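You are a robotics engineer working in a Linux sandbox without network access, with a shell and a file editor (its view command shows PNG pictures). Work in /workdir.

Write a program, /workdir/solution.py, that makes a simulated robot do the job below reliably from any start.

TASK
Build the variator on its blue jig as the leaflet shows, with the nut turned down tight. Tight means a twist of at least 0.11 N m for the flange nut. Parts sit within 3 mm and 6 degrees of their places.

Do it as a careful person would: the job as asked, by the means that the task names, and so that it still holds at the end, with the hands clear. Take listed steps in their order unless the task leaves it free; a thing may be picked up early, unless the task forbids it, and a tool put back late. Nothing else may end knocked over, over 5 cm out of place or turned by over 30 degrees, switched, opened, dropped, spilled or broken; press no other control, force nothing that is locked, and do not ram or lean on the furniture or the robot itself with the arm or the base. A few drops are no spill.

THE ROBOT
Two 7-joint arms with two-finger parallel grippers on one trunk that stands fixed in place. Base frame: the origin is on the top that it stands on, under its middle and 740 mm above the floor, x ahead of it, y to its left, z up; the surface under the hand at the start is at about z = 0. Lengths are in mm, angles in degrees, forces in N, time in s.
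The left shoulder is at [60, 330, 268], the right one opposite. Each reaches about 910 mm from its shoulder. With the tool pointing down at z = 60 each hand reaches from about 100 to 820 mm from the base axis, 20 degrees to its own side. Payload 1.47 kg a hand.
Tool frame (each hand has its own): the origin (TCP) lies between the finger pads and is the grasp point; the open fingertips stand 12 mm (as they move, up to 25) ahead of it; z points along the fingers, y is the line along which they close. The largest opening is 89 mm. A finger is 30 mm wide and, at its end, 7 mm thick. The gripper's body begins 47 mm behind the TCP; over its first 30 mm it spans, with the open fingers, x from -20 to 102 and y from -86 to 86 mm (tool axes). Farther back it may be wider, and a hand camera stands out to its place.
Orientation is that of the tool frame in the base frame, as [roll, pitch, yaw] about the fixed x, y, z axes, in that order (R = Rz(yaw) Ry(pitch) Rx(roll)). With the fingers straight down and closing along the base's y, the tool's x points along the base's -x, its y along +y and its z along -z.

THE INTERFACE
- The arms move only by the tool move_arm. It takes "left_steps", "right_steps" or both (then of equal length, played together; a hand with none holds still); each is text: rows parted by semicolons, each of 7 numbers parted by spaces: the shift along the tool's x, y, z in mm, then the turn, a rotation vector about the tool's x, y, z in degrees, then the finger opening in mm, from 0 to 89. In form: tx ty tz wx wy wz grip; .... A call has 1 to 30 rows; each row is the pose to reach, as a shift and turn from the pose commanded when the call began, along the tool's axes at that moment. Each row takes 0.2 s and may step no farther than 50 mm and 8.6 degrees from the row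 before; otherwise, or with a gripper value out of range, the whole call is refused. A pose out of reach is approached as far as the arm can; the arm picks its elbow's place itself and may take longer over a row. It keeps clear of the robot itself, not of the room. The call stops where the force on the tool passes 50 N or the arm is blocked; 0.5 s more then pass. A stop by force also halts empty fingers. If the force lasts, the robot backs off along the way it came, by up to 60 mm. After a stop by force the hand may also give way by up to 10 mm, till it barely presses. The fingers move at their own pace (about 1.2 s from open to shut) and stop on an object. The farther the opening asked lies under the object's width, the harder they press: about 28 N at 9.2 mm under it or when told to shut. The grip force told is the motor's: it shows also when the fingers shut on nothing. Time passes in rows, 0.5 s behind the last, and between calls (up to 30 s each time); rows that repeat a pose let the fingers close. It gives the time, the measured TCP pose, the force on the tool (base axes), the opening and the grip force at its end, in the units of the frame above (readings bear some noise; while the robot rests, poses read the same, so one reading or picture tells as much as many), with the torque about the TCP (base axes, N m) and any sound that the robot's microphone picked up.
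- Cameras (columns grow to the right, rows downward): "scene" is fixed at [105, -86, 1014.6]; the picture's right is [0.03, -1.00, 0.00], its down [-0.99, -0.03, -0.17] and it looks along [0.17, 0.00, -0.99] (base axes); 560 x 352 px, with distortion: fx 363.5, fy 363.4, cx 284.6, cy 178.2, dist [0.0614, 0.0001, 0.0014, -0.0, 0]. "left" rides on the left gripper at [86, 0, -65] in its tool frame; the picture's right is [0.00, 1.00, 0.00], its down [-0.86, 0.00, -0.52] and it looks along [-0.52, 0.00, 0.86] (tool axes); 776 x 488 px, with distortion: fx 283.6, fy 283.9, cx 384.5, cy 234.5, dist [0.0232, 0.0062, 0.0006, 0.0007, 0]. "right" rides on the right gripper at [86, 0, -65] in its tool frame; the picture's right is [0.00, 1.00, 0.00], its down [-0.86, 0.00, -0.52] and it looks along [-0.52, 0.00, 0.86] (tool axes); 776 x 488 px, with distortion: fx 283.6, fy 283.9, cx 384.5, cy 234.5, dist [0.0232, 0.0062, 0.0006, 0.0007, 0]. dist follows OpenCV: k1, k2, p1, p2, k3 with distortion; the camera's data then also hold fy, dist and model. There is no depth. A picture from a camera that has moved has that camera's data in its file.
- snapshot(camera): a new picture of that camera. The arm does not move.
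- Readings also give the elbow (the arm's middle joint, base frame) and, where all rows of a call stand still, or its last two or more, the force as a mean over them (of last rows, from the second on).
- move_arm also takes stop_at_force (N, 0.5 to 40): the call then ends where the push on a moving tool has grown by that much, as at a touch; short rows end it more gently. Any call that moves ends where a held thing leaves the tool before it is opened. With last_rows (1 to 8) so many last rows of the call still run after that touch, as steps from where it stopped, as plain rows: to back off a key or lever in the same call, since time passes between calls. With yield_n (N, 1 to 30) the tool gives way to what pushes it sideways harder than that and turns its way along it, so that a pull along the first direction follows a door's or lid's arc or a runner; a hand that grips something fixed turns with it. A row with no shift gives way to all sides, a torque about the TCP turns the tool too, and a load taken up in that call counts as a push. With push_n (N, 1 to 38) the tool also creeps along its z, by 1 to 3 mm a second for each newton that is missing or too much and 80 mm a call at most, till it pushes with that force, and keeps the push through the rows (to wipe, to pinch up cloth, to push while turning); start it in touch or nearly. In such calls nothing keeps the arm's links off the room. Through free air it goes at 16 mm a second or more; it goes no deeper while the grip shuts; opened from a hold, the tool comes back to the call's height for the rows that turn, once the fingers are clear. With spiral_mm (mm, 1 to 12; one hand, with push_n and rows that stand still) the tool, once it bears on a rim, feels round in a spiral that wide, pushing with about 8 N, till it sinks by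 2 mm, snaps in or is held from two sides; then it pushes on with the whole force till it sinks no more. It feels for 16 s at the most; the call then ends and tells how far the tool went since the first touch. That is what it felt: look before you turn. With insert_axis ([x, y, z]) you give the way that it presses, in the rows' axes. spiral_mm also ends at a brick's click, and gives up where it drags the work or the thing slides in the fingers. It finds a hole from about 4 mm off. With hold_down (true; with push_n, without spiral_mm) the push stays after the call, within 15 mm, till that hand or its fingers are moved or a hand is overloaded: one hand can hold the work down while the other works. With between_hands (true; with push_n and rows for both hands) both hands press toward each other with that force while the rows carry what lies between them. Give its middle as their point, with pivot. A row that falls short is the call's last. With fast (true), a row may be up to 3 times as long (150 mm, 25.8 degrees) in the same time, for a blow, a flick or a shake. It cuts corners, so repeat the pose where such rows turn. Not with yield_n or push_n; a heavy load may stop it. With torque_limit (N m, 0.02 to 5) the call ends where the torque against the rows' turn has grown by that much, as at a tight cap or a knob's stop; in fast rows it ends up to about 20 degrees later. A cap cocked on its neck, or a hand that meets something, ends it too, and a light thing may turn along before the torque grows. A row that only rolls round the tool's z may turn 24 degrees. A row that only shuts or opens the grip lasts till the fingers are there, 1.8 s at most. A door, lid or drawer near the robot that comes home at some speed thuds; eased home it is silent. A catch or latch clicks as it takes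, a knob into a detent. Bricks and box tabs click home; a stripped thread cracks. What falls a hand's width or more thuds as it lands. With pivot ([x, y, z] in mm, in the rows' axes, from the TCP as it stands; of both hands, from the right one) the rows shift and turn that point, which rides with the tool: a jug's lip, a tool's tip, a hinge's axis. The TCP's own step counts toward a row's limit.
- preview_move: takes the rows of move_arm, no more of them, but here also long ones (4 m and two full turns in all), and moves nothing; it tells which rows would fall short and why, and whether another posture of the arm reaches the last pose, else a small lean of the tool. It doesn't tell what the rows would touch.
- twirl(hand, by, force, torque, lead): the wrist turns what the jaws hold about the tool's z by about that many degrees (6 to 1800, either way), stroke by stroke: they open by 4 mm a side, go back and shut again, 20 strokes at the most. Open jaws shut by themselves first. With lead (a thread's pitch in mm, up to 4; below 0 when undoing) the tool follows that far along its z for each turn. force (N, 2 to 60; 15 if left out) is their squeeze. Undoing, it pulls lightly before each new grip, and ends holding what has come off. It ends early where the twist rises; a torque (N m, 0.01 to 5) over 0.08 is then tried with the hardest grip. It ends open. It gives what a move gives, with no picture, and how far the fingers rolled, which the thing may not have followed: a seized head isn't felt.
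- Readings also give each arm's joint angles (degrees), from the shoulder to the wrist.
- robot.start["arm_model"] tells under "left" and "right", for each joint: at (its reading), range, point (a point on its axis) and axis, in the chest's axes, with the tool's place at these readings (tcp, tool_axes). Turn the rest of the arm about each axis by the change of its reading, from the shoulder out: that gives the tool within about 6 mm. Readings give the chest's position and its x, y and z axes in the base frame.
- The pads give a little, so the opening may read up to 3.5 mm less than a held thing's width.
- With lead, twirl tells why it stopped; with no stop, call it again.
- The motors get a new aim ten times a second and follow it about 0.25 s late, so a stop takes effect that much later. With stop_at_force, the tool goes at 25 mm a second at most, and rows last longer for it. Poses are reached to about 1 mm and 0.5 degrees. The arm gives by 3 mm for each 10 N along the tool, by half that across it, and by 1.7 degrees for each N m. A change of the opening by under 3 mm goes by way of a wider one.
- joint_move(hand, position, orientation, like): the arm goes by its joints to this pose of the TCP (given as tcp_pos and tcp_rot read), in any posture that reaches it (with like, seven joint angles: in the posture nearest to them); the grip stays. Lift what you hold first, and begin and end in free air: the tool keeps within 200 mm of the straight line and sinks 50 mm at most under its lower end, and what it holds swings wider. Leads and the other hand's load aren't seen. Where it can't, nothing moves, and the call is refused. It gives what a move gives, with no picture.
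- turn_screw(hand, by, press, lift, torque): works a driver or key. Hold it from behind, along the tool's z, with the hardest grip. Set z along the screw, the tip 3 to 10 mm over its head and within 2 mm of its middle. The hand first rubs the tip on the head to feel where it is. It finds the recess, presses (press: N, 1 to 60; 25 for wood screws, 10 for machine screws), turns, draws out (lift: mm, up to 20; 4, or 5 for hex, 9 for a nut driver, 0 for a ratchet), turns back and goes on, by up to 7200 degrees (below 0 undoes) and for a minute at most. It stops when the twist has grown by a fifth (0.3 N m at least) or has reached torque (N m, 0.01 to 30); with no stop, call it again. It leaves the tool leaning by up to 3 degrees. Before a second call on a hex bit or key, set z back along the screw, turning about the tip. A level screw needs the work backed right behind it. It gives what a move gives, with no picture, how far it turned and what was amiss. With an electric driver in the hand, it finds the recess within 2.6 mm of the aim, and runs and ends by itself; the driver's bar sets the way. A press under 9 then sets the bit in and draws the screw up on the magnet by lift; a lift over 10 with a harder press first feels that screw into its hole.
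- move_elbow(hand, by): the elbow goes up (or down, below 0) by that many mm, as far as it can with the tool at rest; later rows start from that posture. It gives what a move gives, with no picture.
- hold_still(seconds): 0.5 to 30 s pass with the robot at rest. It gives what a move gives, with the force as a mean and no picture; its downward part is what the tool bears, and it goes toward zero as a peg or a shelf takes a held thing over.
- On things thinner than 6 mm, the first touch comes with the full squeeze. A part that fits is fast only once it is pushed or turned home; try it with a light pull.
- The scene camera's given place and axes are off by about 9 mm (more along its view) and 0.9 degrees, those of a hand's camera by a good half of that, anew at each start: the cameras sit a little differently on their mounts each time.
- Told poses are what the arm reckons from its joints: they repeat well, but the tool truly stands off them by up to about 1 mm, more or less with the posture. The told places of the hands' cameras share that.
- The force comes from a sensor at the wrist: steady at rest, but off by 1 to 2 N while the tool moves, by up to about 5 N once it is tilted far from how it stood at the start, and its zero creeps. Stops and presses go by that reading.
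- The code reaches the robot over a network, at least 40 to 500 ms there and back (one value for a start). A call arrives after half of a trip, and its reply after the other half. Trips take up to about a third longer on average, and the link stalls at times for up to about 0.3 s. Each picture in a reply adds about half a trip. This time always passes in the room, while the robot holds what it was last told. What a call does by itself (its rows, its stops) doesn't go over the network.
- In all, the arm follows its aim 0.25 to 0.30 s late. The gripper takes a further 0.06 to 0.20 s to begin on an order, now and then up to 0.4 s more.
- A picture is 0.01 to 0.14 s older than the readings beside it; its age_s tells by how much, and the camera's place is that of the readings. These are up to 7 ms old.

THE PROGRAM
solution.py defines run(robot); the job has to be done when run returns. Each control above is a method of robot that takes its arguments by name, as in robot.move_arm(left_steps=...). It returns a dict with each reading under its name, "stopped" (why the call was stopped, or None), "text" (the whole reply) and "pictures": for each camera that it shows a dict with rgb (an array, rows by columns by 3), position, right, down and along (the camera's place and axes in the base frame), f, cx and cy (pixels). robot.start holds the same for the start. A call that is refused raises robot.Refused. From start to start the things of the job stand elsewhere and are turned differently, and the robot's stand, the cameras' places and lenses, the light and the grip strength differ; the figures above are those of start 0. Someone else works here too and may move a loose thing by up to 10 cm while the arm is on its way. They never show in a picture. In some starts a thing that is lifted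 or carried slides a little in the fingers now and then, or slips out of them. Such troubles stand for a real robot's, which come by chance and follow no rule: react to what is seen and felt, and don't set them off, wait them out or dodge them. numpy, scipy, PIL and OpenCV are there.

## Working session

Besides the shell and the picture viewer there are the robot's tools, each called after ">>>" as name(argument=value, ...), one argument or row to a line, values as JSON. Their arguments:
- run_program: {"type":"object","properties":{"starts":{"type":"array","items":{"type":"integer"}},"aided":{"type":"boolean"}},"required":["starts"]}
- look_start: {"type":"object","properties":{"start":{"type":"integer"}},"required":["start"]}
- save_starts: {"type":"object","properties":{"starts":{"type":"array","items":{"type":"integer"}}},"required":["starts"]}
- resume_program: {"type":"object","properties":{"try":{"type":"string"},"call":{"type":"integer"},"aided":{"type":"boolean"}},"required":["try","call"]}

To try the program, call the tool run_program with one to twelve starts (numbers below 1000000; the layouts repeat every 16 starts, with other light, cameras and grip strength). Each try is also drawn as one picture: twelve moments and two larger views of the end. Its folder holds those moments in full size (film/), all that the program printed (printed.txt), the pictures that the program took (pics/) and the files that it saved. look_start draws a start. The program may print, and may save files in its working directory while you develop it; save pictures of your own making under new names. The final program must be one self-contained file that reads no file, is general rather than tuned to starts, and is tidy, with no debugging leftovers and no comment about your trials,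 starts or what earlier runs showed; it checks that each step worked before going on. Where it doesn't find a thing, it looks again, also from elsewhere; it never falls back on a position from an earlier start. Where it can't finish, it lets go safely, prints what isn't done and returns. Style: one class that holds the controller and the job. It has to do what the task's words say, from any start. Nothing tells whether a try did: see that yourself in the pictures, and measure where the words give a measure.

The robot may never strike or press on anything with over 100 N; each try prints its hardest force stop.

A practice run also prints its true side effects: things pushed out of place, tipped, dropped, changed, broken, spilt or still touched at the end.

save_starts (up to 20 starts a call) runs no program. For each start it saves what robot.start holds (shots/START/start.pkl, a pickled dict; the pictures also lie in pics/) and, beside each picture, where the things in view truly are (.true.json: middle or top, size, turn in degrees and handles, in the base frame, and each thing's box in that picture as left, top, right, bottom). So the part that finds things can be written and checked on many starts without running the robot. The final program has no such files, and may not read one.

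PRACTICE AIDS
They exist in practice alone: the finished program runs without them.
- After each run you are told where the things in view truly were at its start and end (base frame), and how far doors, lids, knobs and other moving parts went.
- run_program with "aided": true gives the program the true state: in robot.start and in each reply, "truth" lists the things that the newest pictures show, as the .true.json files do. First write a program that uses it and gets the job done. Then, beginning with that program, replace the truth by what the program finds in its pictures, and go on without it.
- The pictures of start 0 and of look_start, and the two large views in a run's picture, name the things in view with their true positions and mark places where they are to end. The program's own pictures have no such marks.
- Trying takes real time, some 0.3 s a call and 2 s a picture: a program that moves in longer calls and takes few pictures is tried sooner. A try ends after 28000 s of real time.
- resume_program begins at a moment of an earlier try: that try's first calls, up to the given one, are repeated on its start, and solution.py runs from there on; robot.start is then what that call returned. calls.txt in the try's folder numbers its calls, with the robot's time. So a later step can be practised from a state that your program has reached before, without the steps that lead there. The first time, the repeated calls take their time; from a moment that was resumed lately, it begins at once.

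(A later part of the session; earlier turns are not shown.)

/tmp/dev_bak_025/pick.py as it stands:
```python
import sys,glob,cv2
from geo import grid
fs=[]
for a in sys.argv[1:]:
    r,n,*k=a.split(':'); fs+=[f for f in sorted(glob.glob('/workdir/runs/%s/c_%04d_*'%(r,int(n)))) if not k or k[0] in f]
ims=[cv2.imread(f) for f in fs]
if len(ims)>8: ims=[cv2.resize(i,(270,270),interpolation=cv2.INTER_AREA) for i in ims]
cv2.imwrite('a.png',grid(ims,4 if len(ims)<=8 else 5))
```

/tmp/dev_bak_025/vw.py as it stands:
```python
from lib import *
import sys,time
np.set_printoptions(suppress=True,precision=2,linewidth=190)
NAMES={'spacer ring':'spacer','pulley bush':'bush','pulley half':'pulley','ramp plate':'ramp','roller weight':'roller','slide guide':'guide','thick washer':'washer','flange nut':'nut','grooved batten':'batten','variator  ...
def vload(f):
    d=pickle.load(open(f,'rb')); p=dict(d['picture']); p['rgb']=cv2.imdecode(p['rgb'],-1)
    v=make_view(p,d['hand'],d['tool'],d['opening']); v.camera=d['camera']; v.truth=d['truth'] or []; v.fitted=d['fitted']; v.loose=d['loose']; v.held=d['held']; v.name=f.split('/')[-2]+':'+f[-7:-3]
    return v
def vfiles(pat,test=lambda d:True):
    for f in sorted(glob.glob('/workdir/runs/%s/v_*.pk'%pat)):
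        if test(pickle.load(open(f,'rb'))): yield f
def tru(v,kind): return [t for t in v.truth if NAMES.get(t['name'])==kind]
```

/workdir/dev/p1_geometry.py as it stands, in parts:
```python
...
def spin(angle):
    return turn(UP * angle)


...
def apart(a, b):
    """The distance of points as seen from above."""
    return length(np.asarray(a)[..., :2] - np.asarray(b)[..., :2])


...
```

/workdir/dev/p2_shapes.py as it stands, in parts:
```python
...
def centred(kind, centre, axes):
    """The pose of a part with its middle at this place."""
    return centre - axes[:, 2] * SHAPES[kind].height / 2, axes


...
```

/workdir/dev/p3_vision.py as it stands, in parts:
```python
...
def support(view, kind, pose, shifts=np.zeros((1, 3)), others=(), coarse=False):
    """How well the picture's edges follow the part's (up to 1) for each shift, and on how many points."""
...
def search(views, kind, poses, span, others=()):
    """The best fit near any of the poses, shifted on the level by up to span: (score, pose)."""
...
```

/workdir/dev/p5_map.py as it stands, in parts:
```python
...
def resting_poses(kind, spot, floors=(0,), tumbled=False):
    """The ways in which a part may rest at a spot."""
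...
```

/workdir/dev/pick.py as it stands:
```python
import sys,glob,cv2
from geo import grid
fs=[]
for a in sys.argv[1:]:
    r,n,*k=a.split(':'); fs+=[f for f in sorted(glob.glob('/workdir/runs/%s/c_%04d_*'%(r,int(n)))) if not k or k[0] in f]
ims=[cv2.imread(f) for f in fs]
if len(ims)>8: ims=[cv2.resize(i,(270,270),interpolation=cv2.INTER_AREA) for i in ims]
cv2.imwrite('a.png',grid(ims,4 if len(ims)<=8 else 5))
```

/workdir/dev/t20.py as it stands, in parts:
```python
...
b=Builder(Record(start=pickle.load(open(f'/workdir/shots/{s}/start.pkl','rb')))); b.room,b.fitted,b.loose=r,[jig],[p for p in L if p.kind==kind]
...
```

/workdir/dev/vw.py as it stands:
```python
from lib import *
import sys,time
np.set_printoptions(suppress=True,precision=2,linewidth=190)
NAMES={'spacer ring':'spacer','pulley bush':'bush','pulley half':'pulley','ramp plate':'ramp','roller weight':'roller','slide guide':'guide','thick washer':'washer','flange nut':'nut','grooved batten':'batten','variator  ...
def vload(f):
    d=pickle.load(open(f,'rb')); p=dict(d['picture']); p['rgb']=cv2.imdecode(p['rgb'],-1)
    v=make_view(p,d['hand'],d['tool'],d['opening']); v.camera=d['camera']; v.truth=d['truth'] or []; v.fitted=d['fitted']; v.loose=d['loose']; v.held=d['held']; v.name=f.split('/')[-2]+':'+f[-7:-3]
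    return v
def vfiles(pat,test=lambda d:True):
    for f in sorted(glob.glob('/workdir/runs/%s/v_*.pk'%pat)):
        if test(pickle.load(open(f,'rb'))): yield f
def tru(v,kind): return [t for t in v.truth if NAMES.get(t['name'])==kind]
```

>>> run_program(
  starts=[33,37,44,46,48,50,51,56],
  aided=true,
)

```text
start 33: the program ran to its end; ended at 1075 s after 617 calls; force stops 0; side effects: none; picture: runs/027_start33/film.png
truly, at the start (base frame, mm): spacer ring middle [197.0, -294.0, 3.0], turned 86.0 degrees; pulley bush middle [383.0, -44.0, 20.0], turned 125.0 degrees; pulley half middle [445.0, -141.0, 17.0], turned -161.0 degrees; ramp plate middle [355.0, 173.0, 11.0], turned 81.0 degrees; roller weight middle [436.0, -493.0, 9.0], turned 13.0 degrees; roller weight middle [287.0, -98.0, 17.0], turned 64.0 degrees; roller weight middle [406.0, -266.0, 9.0], turned 134.0 degrees; roller weight middle [463.0, -428.0, 7.0], turned -120.0 degrees; roller weight middle [295.0, -241.0, 9.0], turned 97.0 degrees; roller weight middle [397.0, 47.0, 9.0], turned 178.0 degrees; slide guide middle [396.0, -324.0, 9.0], turned -90.0 degrees; slide guide middle [162.0, -175.0, 9.0], turned -111.0 degrees; slide guide middle [192.0, -82.0, 9.0], turned -64.0 degrees; thick washer middle [186.0, 32.0, 2.0], turned 110.0 degrees; variator leaflet middle [639.0, -145.0, 133.0], turned -90.0 degrees; grooved batten middle [338.0, -410.0, 7.0], turned -88.0 degrees
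truly, at the end (base frame, mm): pulley half middle [300.0, -145.0, 38.0], turned 142.0 degrees; ramp plate middle [300.0, -144.0, 54.0], turned 21.0 degrees; slide guide middle [324.0, -115.0, 49.0], turned 51.0 degrees; slide guide middle [264.0, -139.0, 49.0], turned 171.0 degrees; slide guide middle [314.0, -180.0, 49.0], turned -68.0 degrees; thick washer middle [301.0, -145.0, 67.0], turned 137.0 degrees; flange nut middle [300.0, -145.0, 75.0], turned -50.0 degrees; reed valve middle [420.0, 375.0, 31.0], turned -90.0 degrees; head washer middle [350.0, 374.0, 15.0], turned -90.0 degrees; head washer middle [310.0, 374.0, 15.0], turned -90.0 degrees; sleeve nut middle [350.0, 328.0, 18.0], turned -39.0 degrees; sleeve nut middle [310.0, 328.0, 18.0], turned -56.0 degrees; head washer middle [270.0, 374.0, 15.0], turned -90.0 degrees; short spark plug middle [420.0, 295.0, 45.0], turned -90.0 degrees; sleeve nut middle [270.0, 328.0, 18.0], turned -73.0 degrees; head washer middle [230.0, 374.0, 15.0], turned -90.0 degrees
101 190s LOST spacer [261.70 -135.90 134.20] 25.20
103 192s SEEK spacer 0
104 193s REFUSED right [8 -80 40 176 48 71 -35] [228.40 -167.99 154.96]
109 202s SEEK spacer 2 [264.65 -131.24 11.00] [0.00 0.00 1.00] 0.57
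126 233s SPIRAL spacer -1.53
142 254s LOST bush [382.30 -44.30 72.50] 12.00
145 258s SEEK bush 0
150 264s SEEK bush 2 [380.65 -43.99 20.00] [0.00 0.00 1.00] 0.70 [380.66 -43.97 20.00] [0.00 0.00 1.00] 0.70
The variator is built and its nut is tight.
fitted 15 t 1074.5 calls 616 MB 308

start 37: the program ran to its end; ended at 934 s after 428 calls; force stops 0; side effects: none; picture: runs/027_start37/film.png
truly, at the start (base frame, mm): spacer ring middle [282.0, 24.0, 3.0], turned -137.0 degrees; pulley bush middle [399.0, -204.0, 20.0], turned -51.0 degrees; pulley half middle [115.0, 109.0, 17.0], turned 173.0 degrees; ramp plate middle [460.0, 42.0, 11.0], turned 20.0 degrees; roller weight middle [471.0, -431.0, 9.0], turned -108.0 degrees; roller weight middle [244.0, -213.0, 9.0], turned -5.0 degrees; roller weight middle [385.0, -403.0, 9.0], turned 158.0 degrees; roller weight middle [370.0, -16.0, 9.0], turned 70.0 degrees; roller weight middle [217.0, -248.0, 9.0], turned 28.0 degrees; roller weight middle [421.0, -301.0, 9.0], turned 47.0 degrees; slide guide middle [215.0, -136.0, 9.0], turned 71.0 degrees; slide guide middle [498.0, -216.0, 9.0], turned -33.0 degrees; slide guide middle [446.0, -242.0, 9.0], turned 97.0 degrees; thick washer middle [133.0, -143.0, 2.0], turned 120.0 degrees; flange nut middle [503.0, -43.0, 7.0], turned -6.0 degrees; grooved batten middle [243.0, -430.0, 7.0], turned -64.0 degrees
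truly, at the end (base frame, mm): pulley half middle [300.0, -145.0, 38.0], turned 153.0 degrees; ramp plate middle [300.0, -145.0, 54.0], turned 33.0 degrees; slide guide middle [262.0, -147.0, 49.0], turned -177.0 degrees; slide guide middle [321.0, -176.0, 49.0], turned -59.0 degrees; slide guide middle [317.0, -111.0, 49.0], turned 63.0 degrees; thick washer middle [300.0, -145.0, 67.0], turned 152.0 degrees; flange nut middle [300.0, -145.0, 75.0], turned -8.0 degrees; reed valve middle [420.0, 375.0, 31.0], turned -90.0 degrees; head washer middle [310.0, 374.0, 15.0], turned -90.0 degrees; head washer middle [350.0, 374.0, 15.0], turned -90.0 degrees; sleeve nut middle [310.0, 328.0, 18.0], turned -56.0 degrees; sleeve nut middle [350.0, 328.0, 18.0], turned -39.0 degrees; head washer middle [270.0, 374.0, 15.0], turned -90.0 degrees; short spark plug middle [420.0, 295.0, 45.0], turned -90.0 degrees; sleeve nut middle [270.0, 328.0, 18.0], turned -73.0 degrees; head washer middle [230.0, 374.0, 15.0], turned -90.0 degrees
371 676s NOT SEATED guide
395 729s SPIRAL washer -1.93
The variator is built and its nut is tight.
fitted 15 t 933.5 calls 428 MB 308

start 44: the program ran to its end; ended at 857 s after 449 calls; force stops 0; side effects: none; picture: runs/027_start44/film.png
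truly, at the start (base frame, mm): spacer ring middle [233.0, -179.0, 3.0], turned 93.0 degrees; pulley bush middle [368.0, 88.0, 20.0], turned -16.0 degrees; pulley half middle [294.0, 261.0, 17.0], turned -174.0 degrees; ramp plate middle [450.0, -145.0, 11.0], turned 7.0 degrees; roller weight middle [250.0, 60.0, 9.0], turned 138.0 degrees; roller weight middle [209.0, -36.0, 9.0], turned -160.0 degrees; roller weight middle [229.0, -99.0, 9.0], turned 73.0 degrees; roller weight middle [385.0, -56.0, 9.0], turned -180.0 degrees; roller weight middle [313.0, -25.0, 17.0], turned -40.0 degrees; roller weight middle [476.0, 1.0, 9.0], turned 58.0 degrees; slide guide middle [180.0, -340.0, 9.0], turned 115.0 degrees; slide guide middle [421.0, -432.0, 9.0], turned -36.0 degrees; thick washer middle [312.0, -226.0, 2.0], turned -13.0 degrees; flange nut middle [488.0, -271.0, 7.0], turned 115.0 degrees; variator leaflet middle [619.0, 73.0, 133.0], turned -90.0 degrees; grooved batten middle [340.0, -280.0, 7.0], turned -90.0 degrees
truly, at the end (base frame, mm): pulley half middle [300.0, -45.0, 38.0], turned 155.0 degrees; ramp plate middle [301.0, -45.0, 54.0], turned -86.0 degrees; slide guide middle [263.0, -48.0, 49.0], turned -175.0 degrees; slide guide middle [316.0, -11.0, 49.0], turned 64.0 degrees; slide guide middle [322.0, -76.0, 49.0], turned -55.0 degrees; thick washer middle [301.0, -45.0, 67.0], turned -48.0 degrees; flange nut middle [300.0, -45.0, 75.0], turned 130.0 degrees; short spark plug middle [420.0, 395.0, 45.0], turned -90.0 degrees; sleeve nut middle [310.0, 428.0, 18.0], turned -56.0 degrees; sleeve nut middle [350.0, 428.0, 18.0], turned -39.0 degrees; plug cap middle [320.0, 355.0, 18.0], turned -90.0 degrees; sleeve nut middle [270.0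, 428.0, 18.0], turned -73.0 degrees; reed valve middle [420.0, 475.0, 31.0], turned -90.0 degrees; head washer middle [310.0, 474.0, 15.0], turned -90.0 degrees; inlet stub middle [250.0, 355.0, 15.0], turned -90.0 degrees; head washer middle [270.0, 474.0, 15.0], turned -90.0 degrees
The variator is built and its nut is tight.
fitted 15 t 857.3 calls 449 MB 308

start 46: the program ran to its end; ended at 980 s after 452 calls; force stops 0; side effects: none; picture: runs/027_start46/film.png
truly, at the start (base frame, mm): spacer ring middle [283.0, -203.0, 3.0], turned 119.0 degrees; pulley bush middle [327.0, 106.0, 20.0], turned 30.0 degrees; pulley half middle [122.0, 167.0, 17.0], turned 4.0 degrees; ramp plate middle [409.0, 260.0, 11.0], turned 97.0 degrees; roller weight middle [324.0, -26.0, 17.0], turned -43.0 degrees; roller weight middle [196.0, -294.0, 9.0], turned 129.0 degrees; roller weight middle [250.0, 64.0, 9.0], turned -168.0 degrees; roller weight middle [509.0, -313.0, 9.0], turned 38.0 degrees; roller weight middle [331.0, -345.0, 9.0], turned -114.0 degrees; roller weight middle [353.0, 57.0, 9.0], turned 98.0 degrees; slide guide middle [223.0, 17.0, 9.0], turned 18.0 degrees; slide guide middle [393.0, 6.0, 9.0], turned -32.0 degrees; slide guide middle [365.0, -394.0, 9.0], turned 14.0 degrees; thick washer middle [398.0, -61.0, 2.0], turned 154.0 degrees; flange nut middle [469.0, 29.0, 7.0], turned -71.0 degrees; grooved batten middle [340.0, -280.0, 7.0], turned -90.0 degrees
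truly, at the end (base frame, mm): pulley half middle [300.0, -44.0, 38.0], turned -89.0 degrees; ramp plate middle [300.0, -44.0, 54.0], turned 31.0 degrees; slide guide middle [318.0, -12.0, 49.0], turned 61.0 degrees; slide guide middle [319.0, -76.0, 49.0], turned -59.0 degrees; slide guide middle [262.0, -45.0, 49.0], turned -179.0 degrees; thick washer middle [299.0, -45.0, 67.0], turned 155.0 degrees; flange nut middle [300.0, -45.0, 75.0], turned -113.0 degrees; short spark plug middle [420.0, 395.0, 45.0], turned -90.0 degrees; plug cap middle [320.0, 355.0, 18.0], turned -90.0 degrees; reed valve middle [420.0, 475.0, 31.0], turned -90.0 degrees; inlet stub middle [250.0, 355.0, 15.0], turned -90.0 degrees; plug holder middle [420.0, 436.0, 17.0], turned -90.0 degrees; nut board middle [290.0, 450.0, 7.0], turned -90.0 degrees; grooved batten middle [340.0, -280.0, 7.0], turned -90.0 degrees
The variator is built and its nut is tight.
fitted 15 t 979.9 calls 452 MB 308

start 48: the program ran to its end; ended at 1207 s after 583 calls; force stops 0; side effects: none; picture: runs/027_start48/film.png
truly, at the start (base frame, mm): spacer ring middle [501.0, -219.0, 3.0], turned -85.0 degrees; pulley bush middle [158.0, -43.0, 20.0], turned 163.0 degrees; pulley half middle [321.0, 7.0, 17.0], turned 178.0 degrees; ramp plate middle [396.0, 153.0, 11.0], turned 160.0 degrees; roller weight middle [235.0, -252.0, 9.0], turned 57.0 degrees; roller weight middle [236.0, -14.0, 9.0], turned 68.0 degrees; roller weight middle [469.0, -47.0, 9.0], turned -96.0 degrees; roller weight middle [450.0, -108.0, 9.0], turned -166.0 degrees; roller weight middle [305.0, -236.0, 9.0], turned -65.0 degrees; slide guide middle [360.0, -447.0, 9.0], turned -143.0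 degrees; slide guide middle [423.0, -216.0, 9.0], turned 149.0 degrees; thick washer middle [393.0, -153.0, 2.0], turned 68.0 degrees; flange nut middle [424.0, 25.0, 7.0], turned -86.0 degrees; grooved batten middle [340.0, -380.0, 7.0], turned -90.0 degrees; variator leaflet middle [640.0, -180.0, 133.0], turned -91.0 degrees; plug cap middle [320.0, 255.0, 18.0], turned -90.0 degrees
truly, at the end (base frame, mm): pulley half middle [300.0, -145.0, 39.0], turned 153.0 degrees; ramp plate middle [300.0, -146.0, 54.0], turned 153.0 degrees; roller weight middle [279.0, -160.0, 37.0], turned 32.0 degrees; slide guide middle [317.0, -113.0, 49.0], turned 62.0 degrees; slide guide middle [423.0, -216.0, 9.0], turned 149.0 degrees; slide guide middle [321.0, -177.0, 49.0], turned -57.0 degrees; thick washer middle [216.0, 76.0, 2.0], turned 116.0 degrees; flange nut middle [424.0, 25.0, 7.0], turned -86.0 degrees; reed valve middle [420.0, 375.0, 31.0], turned -90.0 degrees; head washer middle [350.0, 374.0, 15.0], turned -90.0 degrees; head washer middle [310.0, 374.0, 15.0], turned -90.0 degrees; sleeve nut middle [350.0, 328.0, 18.0], turned -39.0 degrees; sleeve nut middle [310.0, 328.0, 18.0], turned -56.0 degrees; head washer middle [270.0, 374.0, 15.0], turned -90.0 degrees; short spark plug middle [420.0, 295.0, 45.0], turned -90.0 degrees; sleeve nut middle [270.0, 328.0, 18.0], turned -73.0 degrees
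216 424s SEEK roller 1 [365.52 -225.08 9.00] [0.89 0.45 0.00] 0.66 [365.52 -225.08 9.00] [0.89 0.45 0.00] 0.66
316 604s REPLAN guide
346 659s OUT OF REACH guide
346 659s OUT OF REACH guide
370 711s SEEK guide 8 [421.54 -216.33 9.00] [0.00 0.00 1.00] 0.55 [423.46 -217.52 6.00] [0.86 -0.51 0.00] 0.57
370 711s OUT OF REACH guide
394 769s SEEK guide 8 [349.43 -103.72 16.00] [0.00 0.00 1.00] 0.31 [349.20 -101.95 13.00] [0.02 -1.00 0.00] 0.44
394 769s OUT OF REACH guide
419 828s SEEK guide 8 [351.18 -100.42 16.00] [0.00 0.00 1.00] 0.33 [340.13 -177.93 13.00] [-0.01 -1.00 0.00] 0.41
429 855s MISSED 15.60
432 860s SEEK washer 0
437 867s SEEK washer 2 [390.09 -147.85 2.30] [0.00 0.00 1.00] 0.87 [390.09 -147.85 2.30] [0.00 0.00 1.00] 0.87
459 913s OUT OF REACH guide
483 964s SEEK guide 8 [349.58 -103.88 13.00] [-0.19 -0.98 0.00] 0.40
483 964s OUT OF REACH guide
508 1023s SEEK guide 8 [324.02 -209.24 16.00] [0.00 0.00 1.00] 0.31 [436.65 -397.94 14.00] [-1.00 0.01 0.00] 0.38
508 1023s OUT OF REACH guide
532 1081s SEEK guide 8 [435.33 -398.02 17.00] [0.00 0.00 1.00] 0.36 [437.23 -398.25 14.00] [-1.00 0.00 0.00] 0.43
532 1081s OUT OF REACH guide
556 1139s SEEK guide 8 [340.24 -183.13 13.00] [-0.14 -0.99 0.00] 0.37
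556 1139s OUT OF REACH guide
581 1197s SEEK guide 8 [249.24 -398.15 6.00] [1.00 -0.00 0.00] 0.31
581 1197s OUT OF REACH guide
Stopped: the guide does not get to its place. Not done: guide, washer, nut.
fitted 12 t 1206.4 calls 583 MB 307

start 50: the program ran to its end; ended at 924 s after 454 calls; force stops 0; side effects: none; picture: runs/027_start50/film.png
truly, at the start (base frame, mm): spacer ring middle [163.0, 148.0, 3.0], turned 108.0 degrees; pulley bush middle [411.0, -86.0, 20.0], turned -126.0 degrees; pulley half middle [278.0, 126.0, 17.0], turned -92.0 degrees; ramp plate middle [320.0, 258.0, 11.0], turned -140.0 degrees; roller weight middle [339.0, 4.0, 17.0], turned -27.0 degrees; roller weight middle [470.0, -220.0, 9.0], turned -55.0 degrees; roller weight middle [333.0, -198.0, 9.0], turned -4.0 degrees; roller weight middle [322.0, -372.0, 9.0], turned 65.0 degrees; roller weight middle [261.0, -161.0, 9.0], turned -10.0 degrees; roller weight middle [488.0, -305.0, 9.0], turned 36.0 degrees; slide guide middle [482.0, -94.0, 9.0], turned 138.0 degrees; slide guide middle [369.0, -227.0, 9.0], turned 22.0 degrees; slide guide middle [380.0, 39.0, 9.0], turned -163.0 degrees; thick washer middle [415.0, -202.0, 2.0], turned -92.0 degrees; flange nut middle [175.0, -146.0, 7.0], turned 1.0 degrees; grooved batten middle [340.0, -280.0, 7.0], turned -90.0 degrees
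truly, at the end (base frame, mm): pulley half middle [300.0, -45.0, 38.0], turned -89.0 degrees; ramp plate middle [300.0, -45.0, 54.0], turned -89.0 degrees; slide guide middle [263.0, -46.0, 49.0], turned -179.0 degrees; slide guide middle [318.0, -12.0, 49.0], turned 62.0 degrees; slide guide middle [319.0, -76.0, 49.0], turned -59.0 degrees; thick washer middle [300.0, -45.0, 67.0], turned -111.0 degrees; flange nut middle [300.0, -45.0, 75.0], turned -12.0 degrees; short spark plug middle [420.0, 395.0, 45.0], turned -90.0 degrees; sleeve nut middle [350.0, 428.0, 18.0], turned -39.0 degrees; sleeve nut middle [310.0, 428.0, 18.0], turned -56.0 degrees; plug cap middle [320.0, 355.0, 18.0], turned -90.0 degrees; sleeve nut middle [270.0, 428.0, 18.0], turned -73.0 degrees; reed valve middle [420.0, 475.0, 31.0], turned -90.0 degrees; head washer middle [310.0, 474.0, 15.0], turned -90.0 degrees; inlet stub middle [250.0, 355.0, 15.0], turned -90.0 degrees; head washer middle [270.0, 474.0, 15.0], turned -90.0 degrees
404 692s SEEK washer 1 [478.51 -221.95 2.30] [0.00 0.00 1.00] 0.88 [478.55 -221.95 2.30] [0.00 0.00 1.00] 0.88
The variator is built and its nut is tight.
fitted 15 t 924.0 calls 454 MB 308

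start 51: the program ran to its end; ended at 942 s after 505 calls; force stops 0; side effects: none; picture: runs/027_start51/film.png
truly, at the start (base frame, mm): spacer ring middle [265.0, 183.0, 3.0], turned -95.0 degrees; pulley bush middle [342.0, 60.0, 20.0], turned 143.0 degrees; pulley half middle [138.0, -33.0, 17.0], turned 64.0 degrees; ramp plate middle [225.0, 272.0, 11.0], turned -12.0 degrees; roller weight middle [223.0, -131.0, 9.0], turned -8.0 degrees; roller weight middle [473.0, 20.0, 9.0], turned 25.0 degrees; roller weight middle [329.0, -39.0, 17.0], turned 2.0 degrees; roller weight middle [389.0, -185.0, 9.0], turned 40.0 degrees; roller weight middle [189.0, -190.0, 9.0], turned 173.0 degrees; slide guide middle [468.0, -218.0, 9.0], turned -117.0 degrees; slide guide middle [356.0, -343.0, 9.0], turned -93.0 degrees; slide guide middle [443.0, -67.0, 9.0], turned -159.0 degrees; thick washer middle [387.0, -121.0, 2.0], turned -33.0 degrees; flange nut middle [445.0, -29.0, 7.0], turned 91.0 degrees; variator leaflet middle [609.0, 2.0, 133.0], turned -88.0 degrees; grooved batten middle [340.0, -280.0, 7.0], turned -90.0 degrees
truly, at the end (base frame, mm): pulley half middle [300.0, -45.0, 38.0], turned 144.0 degrees; ramp plate middle [300.0, -44.0, 54.0], turned 24.0 degrees; slide guide middle [315.0, -79.0, 49.0], turned -66.0 degrees; slide guide middle [322.0, -15.0, 49.0], turned 54.0 degrees; slide guide middle [262.0, -41.0, 49.0], turned 174.0 degrees; thick washer middle [300.0, -45.0, 67.0], turned -6.0 degrees; flange nut middle [300.0, -45.0, 75.0], turned 14.0 degrees; short spark plug middle [420.0, 395.0, 45.0], turned -90.0 degrees; sleeve nut middle [310.0, 428.0, 18.0], turned -56.0 degrees; plug cap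 middle [320.0, 355.0, 18.0], turned -90.0 degrees; sleeve nut middle [270.0, 428.0, 18.0], turned -73.0 degrees; inlet stub middle [250.0, 355.0, 15.0], turned -90.0 degrees; sleeve nut middle [230.0, 428.0, 18.0], turned -90.0 degrees; nut board middle [290.0, 450.0, 7.0], turned -90.0 degrees; grooved batten middle [340.0, -280.0, 7.0], turned -90.0 degrees
48 110s SEEK roller 1 [329.38 -38.66 17.00] [0.06 -1.00 0.00] 0.76 [326.15 -38.96 17.00] [0.09 -1.00 0.00] 0.61
83 168s JM left [53 -14 0 149 0 44 12] [45 -22 3 156 2 46 9] stopped (left hand): the held thing left the tool; the commanded pose is now the measured one
83 168s LOST spacer [273.50 95.30 130.40] 21.80
85 170s SEEK spacer 0
90 176s SEEK spacer 2 [275.26 85.34 3.00] [0.00 0.00 1.00] 0.73 [275.27 85.35 3.00] [0.00 0.00 1.00] 0.73
450 706s SPIRAL washer -1.77
The variator is built and its nut is tight.
fitted 15 t 942.3 calls 505 MB 308

start 56: the program ran to its end; ended at 901 s after 422 calls; force stops 0; side effects: none; picture: runs/027_start56/film.png
truly, at the start (base frame, mm): spacer ring middle [411.0, -20.0, 3.0], turned 15.0 degrees; pulley bush middle [428.0, -80.0, 20.0], turned 23.0 degrees; pulley half middle [106.0, 99.0, 17.0], turned 83.0 degrees; ramp plate middle [407.0, 104.0, 11.0], turned 24.0 degrees; roller weight middle [439.0, -200.0, 9.0], turned -18.0 degrees; roller weight middle [482.0, -100.0, 9.0], turned -132.0 degrees; roller weight middle [208.0, -403.0, 9.0], turned -13.0 degrees; roller weight middle [409.0, -347.0, 9.0], turned -29.0 degrees; slide guide middle [296.0, -157.0, 9.0], turned 126.0 degrees; slide guide middle [474.0, -66.0, 9.0], turned -80.0 degrees; slide guide middle [333.0, -193.0, 9.0], turned -175.0 degrees; thick washer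 middle [174.0, -45.0, 2.0], turned 173.0 degrees; flange nut middle [503.0, -221.0, 7.0], turned 111.0 degrees; grooved batten middle [340.0, -280.0, 7.0], turned -90.0 degrees; variator leaflet middle [646.0, -40.0, 133.0], turned -90.0 degrees
truly, at the end (base frame, mm): pulley half middle [299.0, -45.0, 38.0], turned 153.0 degrees; ramp plate middle [299.0, -45.0, 54.0], turned 32.0 degrees; slide guide middle [317.0, -12.0, 49.0], turned 63.0 degrees; slide guide middle [320.0, -77.0, 49.0], turned -57.0 degrees; slide guide middle [262.0, -47.0, 49.0], turned -177.0 degrees; thick washer middle [300.0, -45.0, 67.0], turned 136.0 degrees; flange nut middle [300.0, -45.0, 75.0], turned -172.0 degrees; short spark plug middle [420.0, 395.0, 45.0], turned -90.0 degrees; reed valve middle [420.0, 475.0, 31.0], turned -90.0 degrees; inlet stub middle [250.0, 355.0, 15.0], turned -90.0 degrees; plug holder middle [420.0, 436.0, 17.0], turned -90.0 degrees; grooved batten middle [340.0, -280.0, 7.0], turned -90.0 degrees
The variator is built and its nut is tight.
fitted 15 t 900.5 calls 422 MB 308
```

```bash
cd /workdir/dev; cat t20.py; grep -v " mv \| jm " ../runs/027_start48/log.txt | sed -n '/^3[01][0-9] /p' | cut -c1-150; cat > t46.py <<'E'
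from vw import *
import re
out=[]
for run in sorted(glob.glob('/workdir/runs/02[67]_*')):
    L=[l for l in open(run+'/log.txt')]; prev=None
    for i,l in enumerate(L):
        if ' sight guide' in l:
            kind='guide'; n=int(l.split()[0]); c=np.array(re.findall(r'\[([^\]]*)\]',l)[0].split(),float)
            v=vload(run+'/v_%04d.pk'%n); firstlook=' jm ' in L[i-1]; views=[v] if firstlook else [prev,v]; prev=v
            ts=[t for t in tru(v,kind) if apart(t['centre'],c)<8]
            if ts and ts[0]['tilt']<5:
                c=np.array([c[0],c[1],9]); P=resting_poses(kind,c,(0,),True)
                a=search(views,kind,[centred(kind,c,spin(ts[0]['yaw']))],3); b=search(views,kind,P[24:],4)
                na,nb=[sum(support(w,kind,p[1])[1] for w in views) for p in (a,b)]
                out.append([firstlook,a[0],b[0],a[0]-b[0],a[0]*na**.5/(b[0]*nb**.5),a[0]*na/(b[0]*nb)])
out=np.array(out)
for k in (1,0): print(k,np.percentile(out[out[:,0]==k][:,1:],[0,5,50,95,100],axis=0).T)
v=vload('/workdir/runs/026_start37/v_0334.pk'); c=np.array([150,-125,6.]); P=resting_poses(kind,c,(0,),True)
a=search([v],kind,P[:24],6); b=search([v],kind,P[24:],6); na,nb=[support(v,kind,p[1])[1] for p in (a,b)]; print(a[0],b[0],na,nb)
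E
python t46.py; python pick.py 027_start48:313 027_start48:316 027_start37:371 027_start51:47 027_start51:48 027_start48:426
```

```text
from vw import *
Builder.note=lambda s,*a,**k:None
s=int(sys.argv[1]); kind=sys.argv[2]
r,jig,L=pickle.load(open('census%d.pk'%s,'rb'))
r.jamb=jig.pose[0][0]-130
b=Builder(Record(start=pickle.load(open(f'/workdir/shots/{s}/start.pkl','rb')))); b.room,b.fitted,b.loose=r,[jig],[p for p in L if p.kind==kind]
b.spots=b.free_spots()
for p in b.loose:
  print(p.pose[0],bearing(p.pose[1][:,0]))
  for grip in grips(kind,p.pose):
    sp=placed_spheres(grip.tool,grip.opening); body=sp
    col=min((side_gap(body[:, :3], foot) - body[:, 3]).min() for foot in FEET[:2])
    if col>24 and min(b.things_gap(sp,p),b.room_gap(sp))>0:
        print('head %.0f lean %.0f'%(bearing(-grip.tool[1][:,0]),np.degrees(np.arcsin(-grip.tool[1][2,0]))),middle(kind,grip.hold),'col %.0f'%col,len(b.table_goals(grip)),[[round(c) for c,_ in b.postures(h,[hovering(grip.tool),grip.tool],grip.opening)[:1]] for h in HANDS])
303 579s hold [-0.47 0.05 -0.17] [-0.00 -0.00 -1.28] 0.57
303 579s base pulley [300.80 -144.57 21.96] [0.12 0.22 0.19] 62.23 0.85
303 579s base ramp [300.99 -145.01 44.34] [0.29 -0.05 0.57] 63.36 0.77
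303 579s notch [0.46 0.67 22.39]
305 585s short guide 0 0 -0.24
307 588s short guide 0 0 0.16
312 594s base pulley [300.66 -144.81 22.07] [-0.14 -0.24 0.11] 62.76 0.77
312 594s seated guide [321.06 -176.94 49.07] 0.70 -58.80 0.55
312 594s checkpoint 11
312 594s PLAN guide seat_goals right 11.21 [421.16 -216.50 36.94] -31.06 -0.00
316 604s sight guide [422.31 -217.95 6.00] 58.93 0.56
316 604s REPLAN guide
317 606s PLAN guide seat_goals right 7.29 [359.57 -446.45 36.94] 37.69 -0.00
1 [[ 0.41  0.46  0.59  0.72  0.77]
 [ 0.36  0.38  0.5   0.64  0.68]
 [-0.11 -0.04  0.08  0.22  0.27]
 [ 0.77  1.05  1.37  1.79  2.03]
 [ 0.64  1.02  1.53  2.33  3.26]]
0 [[ 0.51  0.54  0.63  0.72  0.8 ]
 [ 0.35  0.4   0.48  0.55  0.57]
 [-0.01  0.07  0.15  0.23  0.31]
 [ 1.16  1.23  1.58  1.78  1.98]
 [ 1.03  1.3   1.84  2.22  2.54]]
0.4303734031145244 0.5064763104397674 55 71
```

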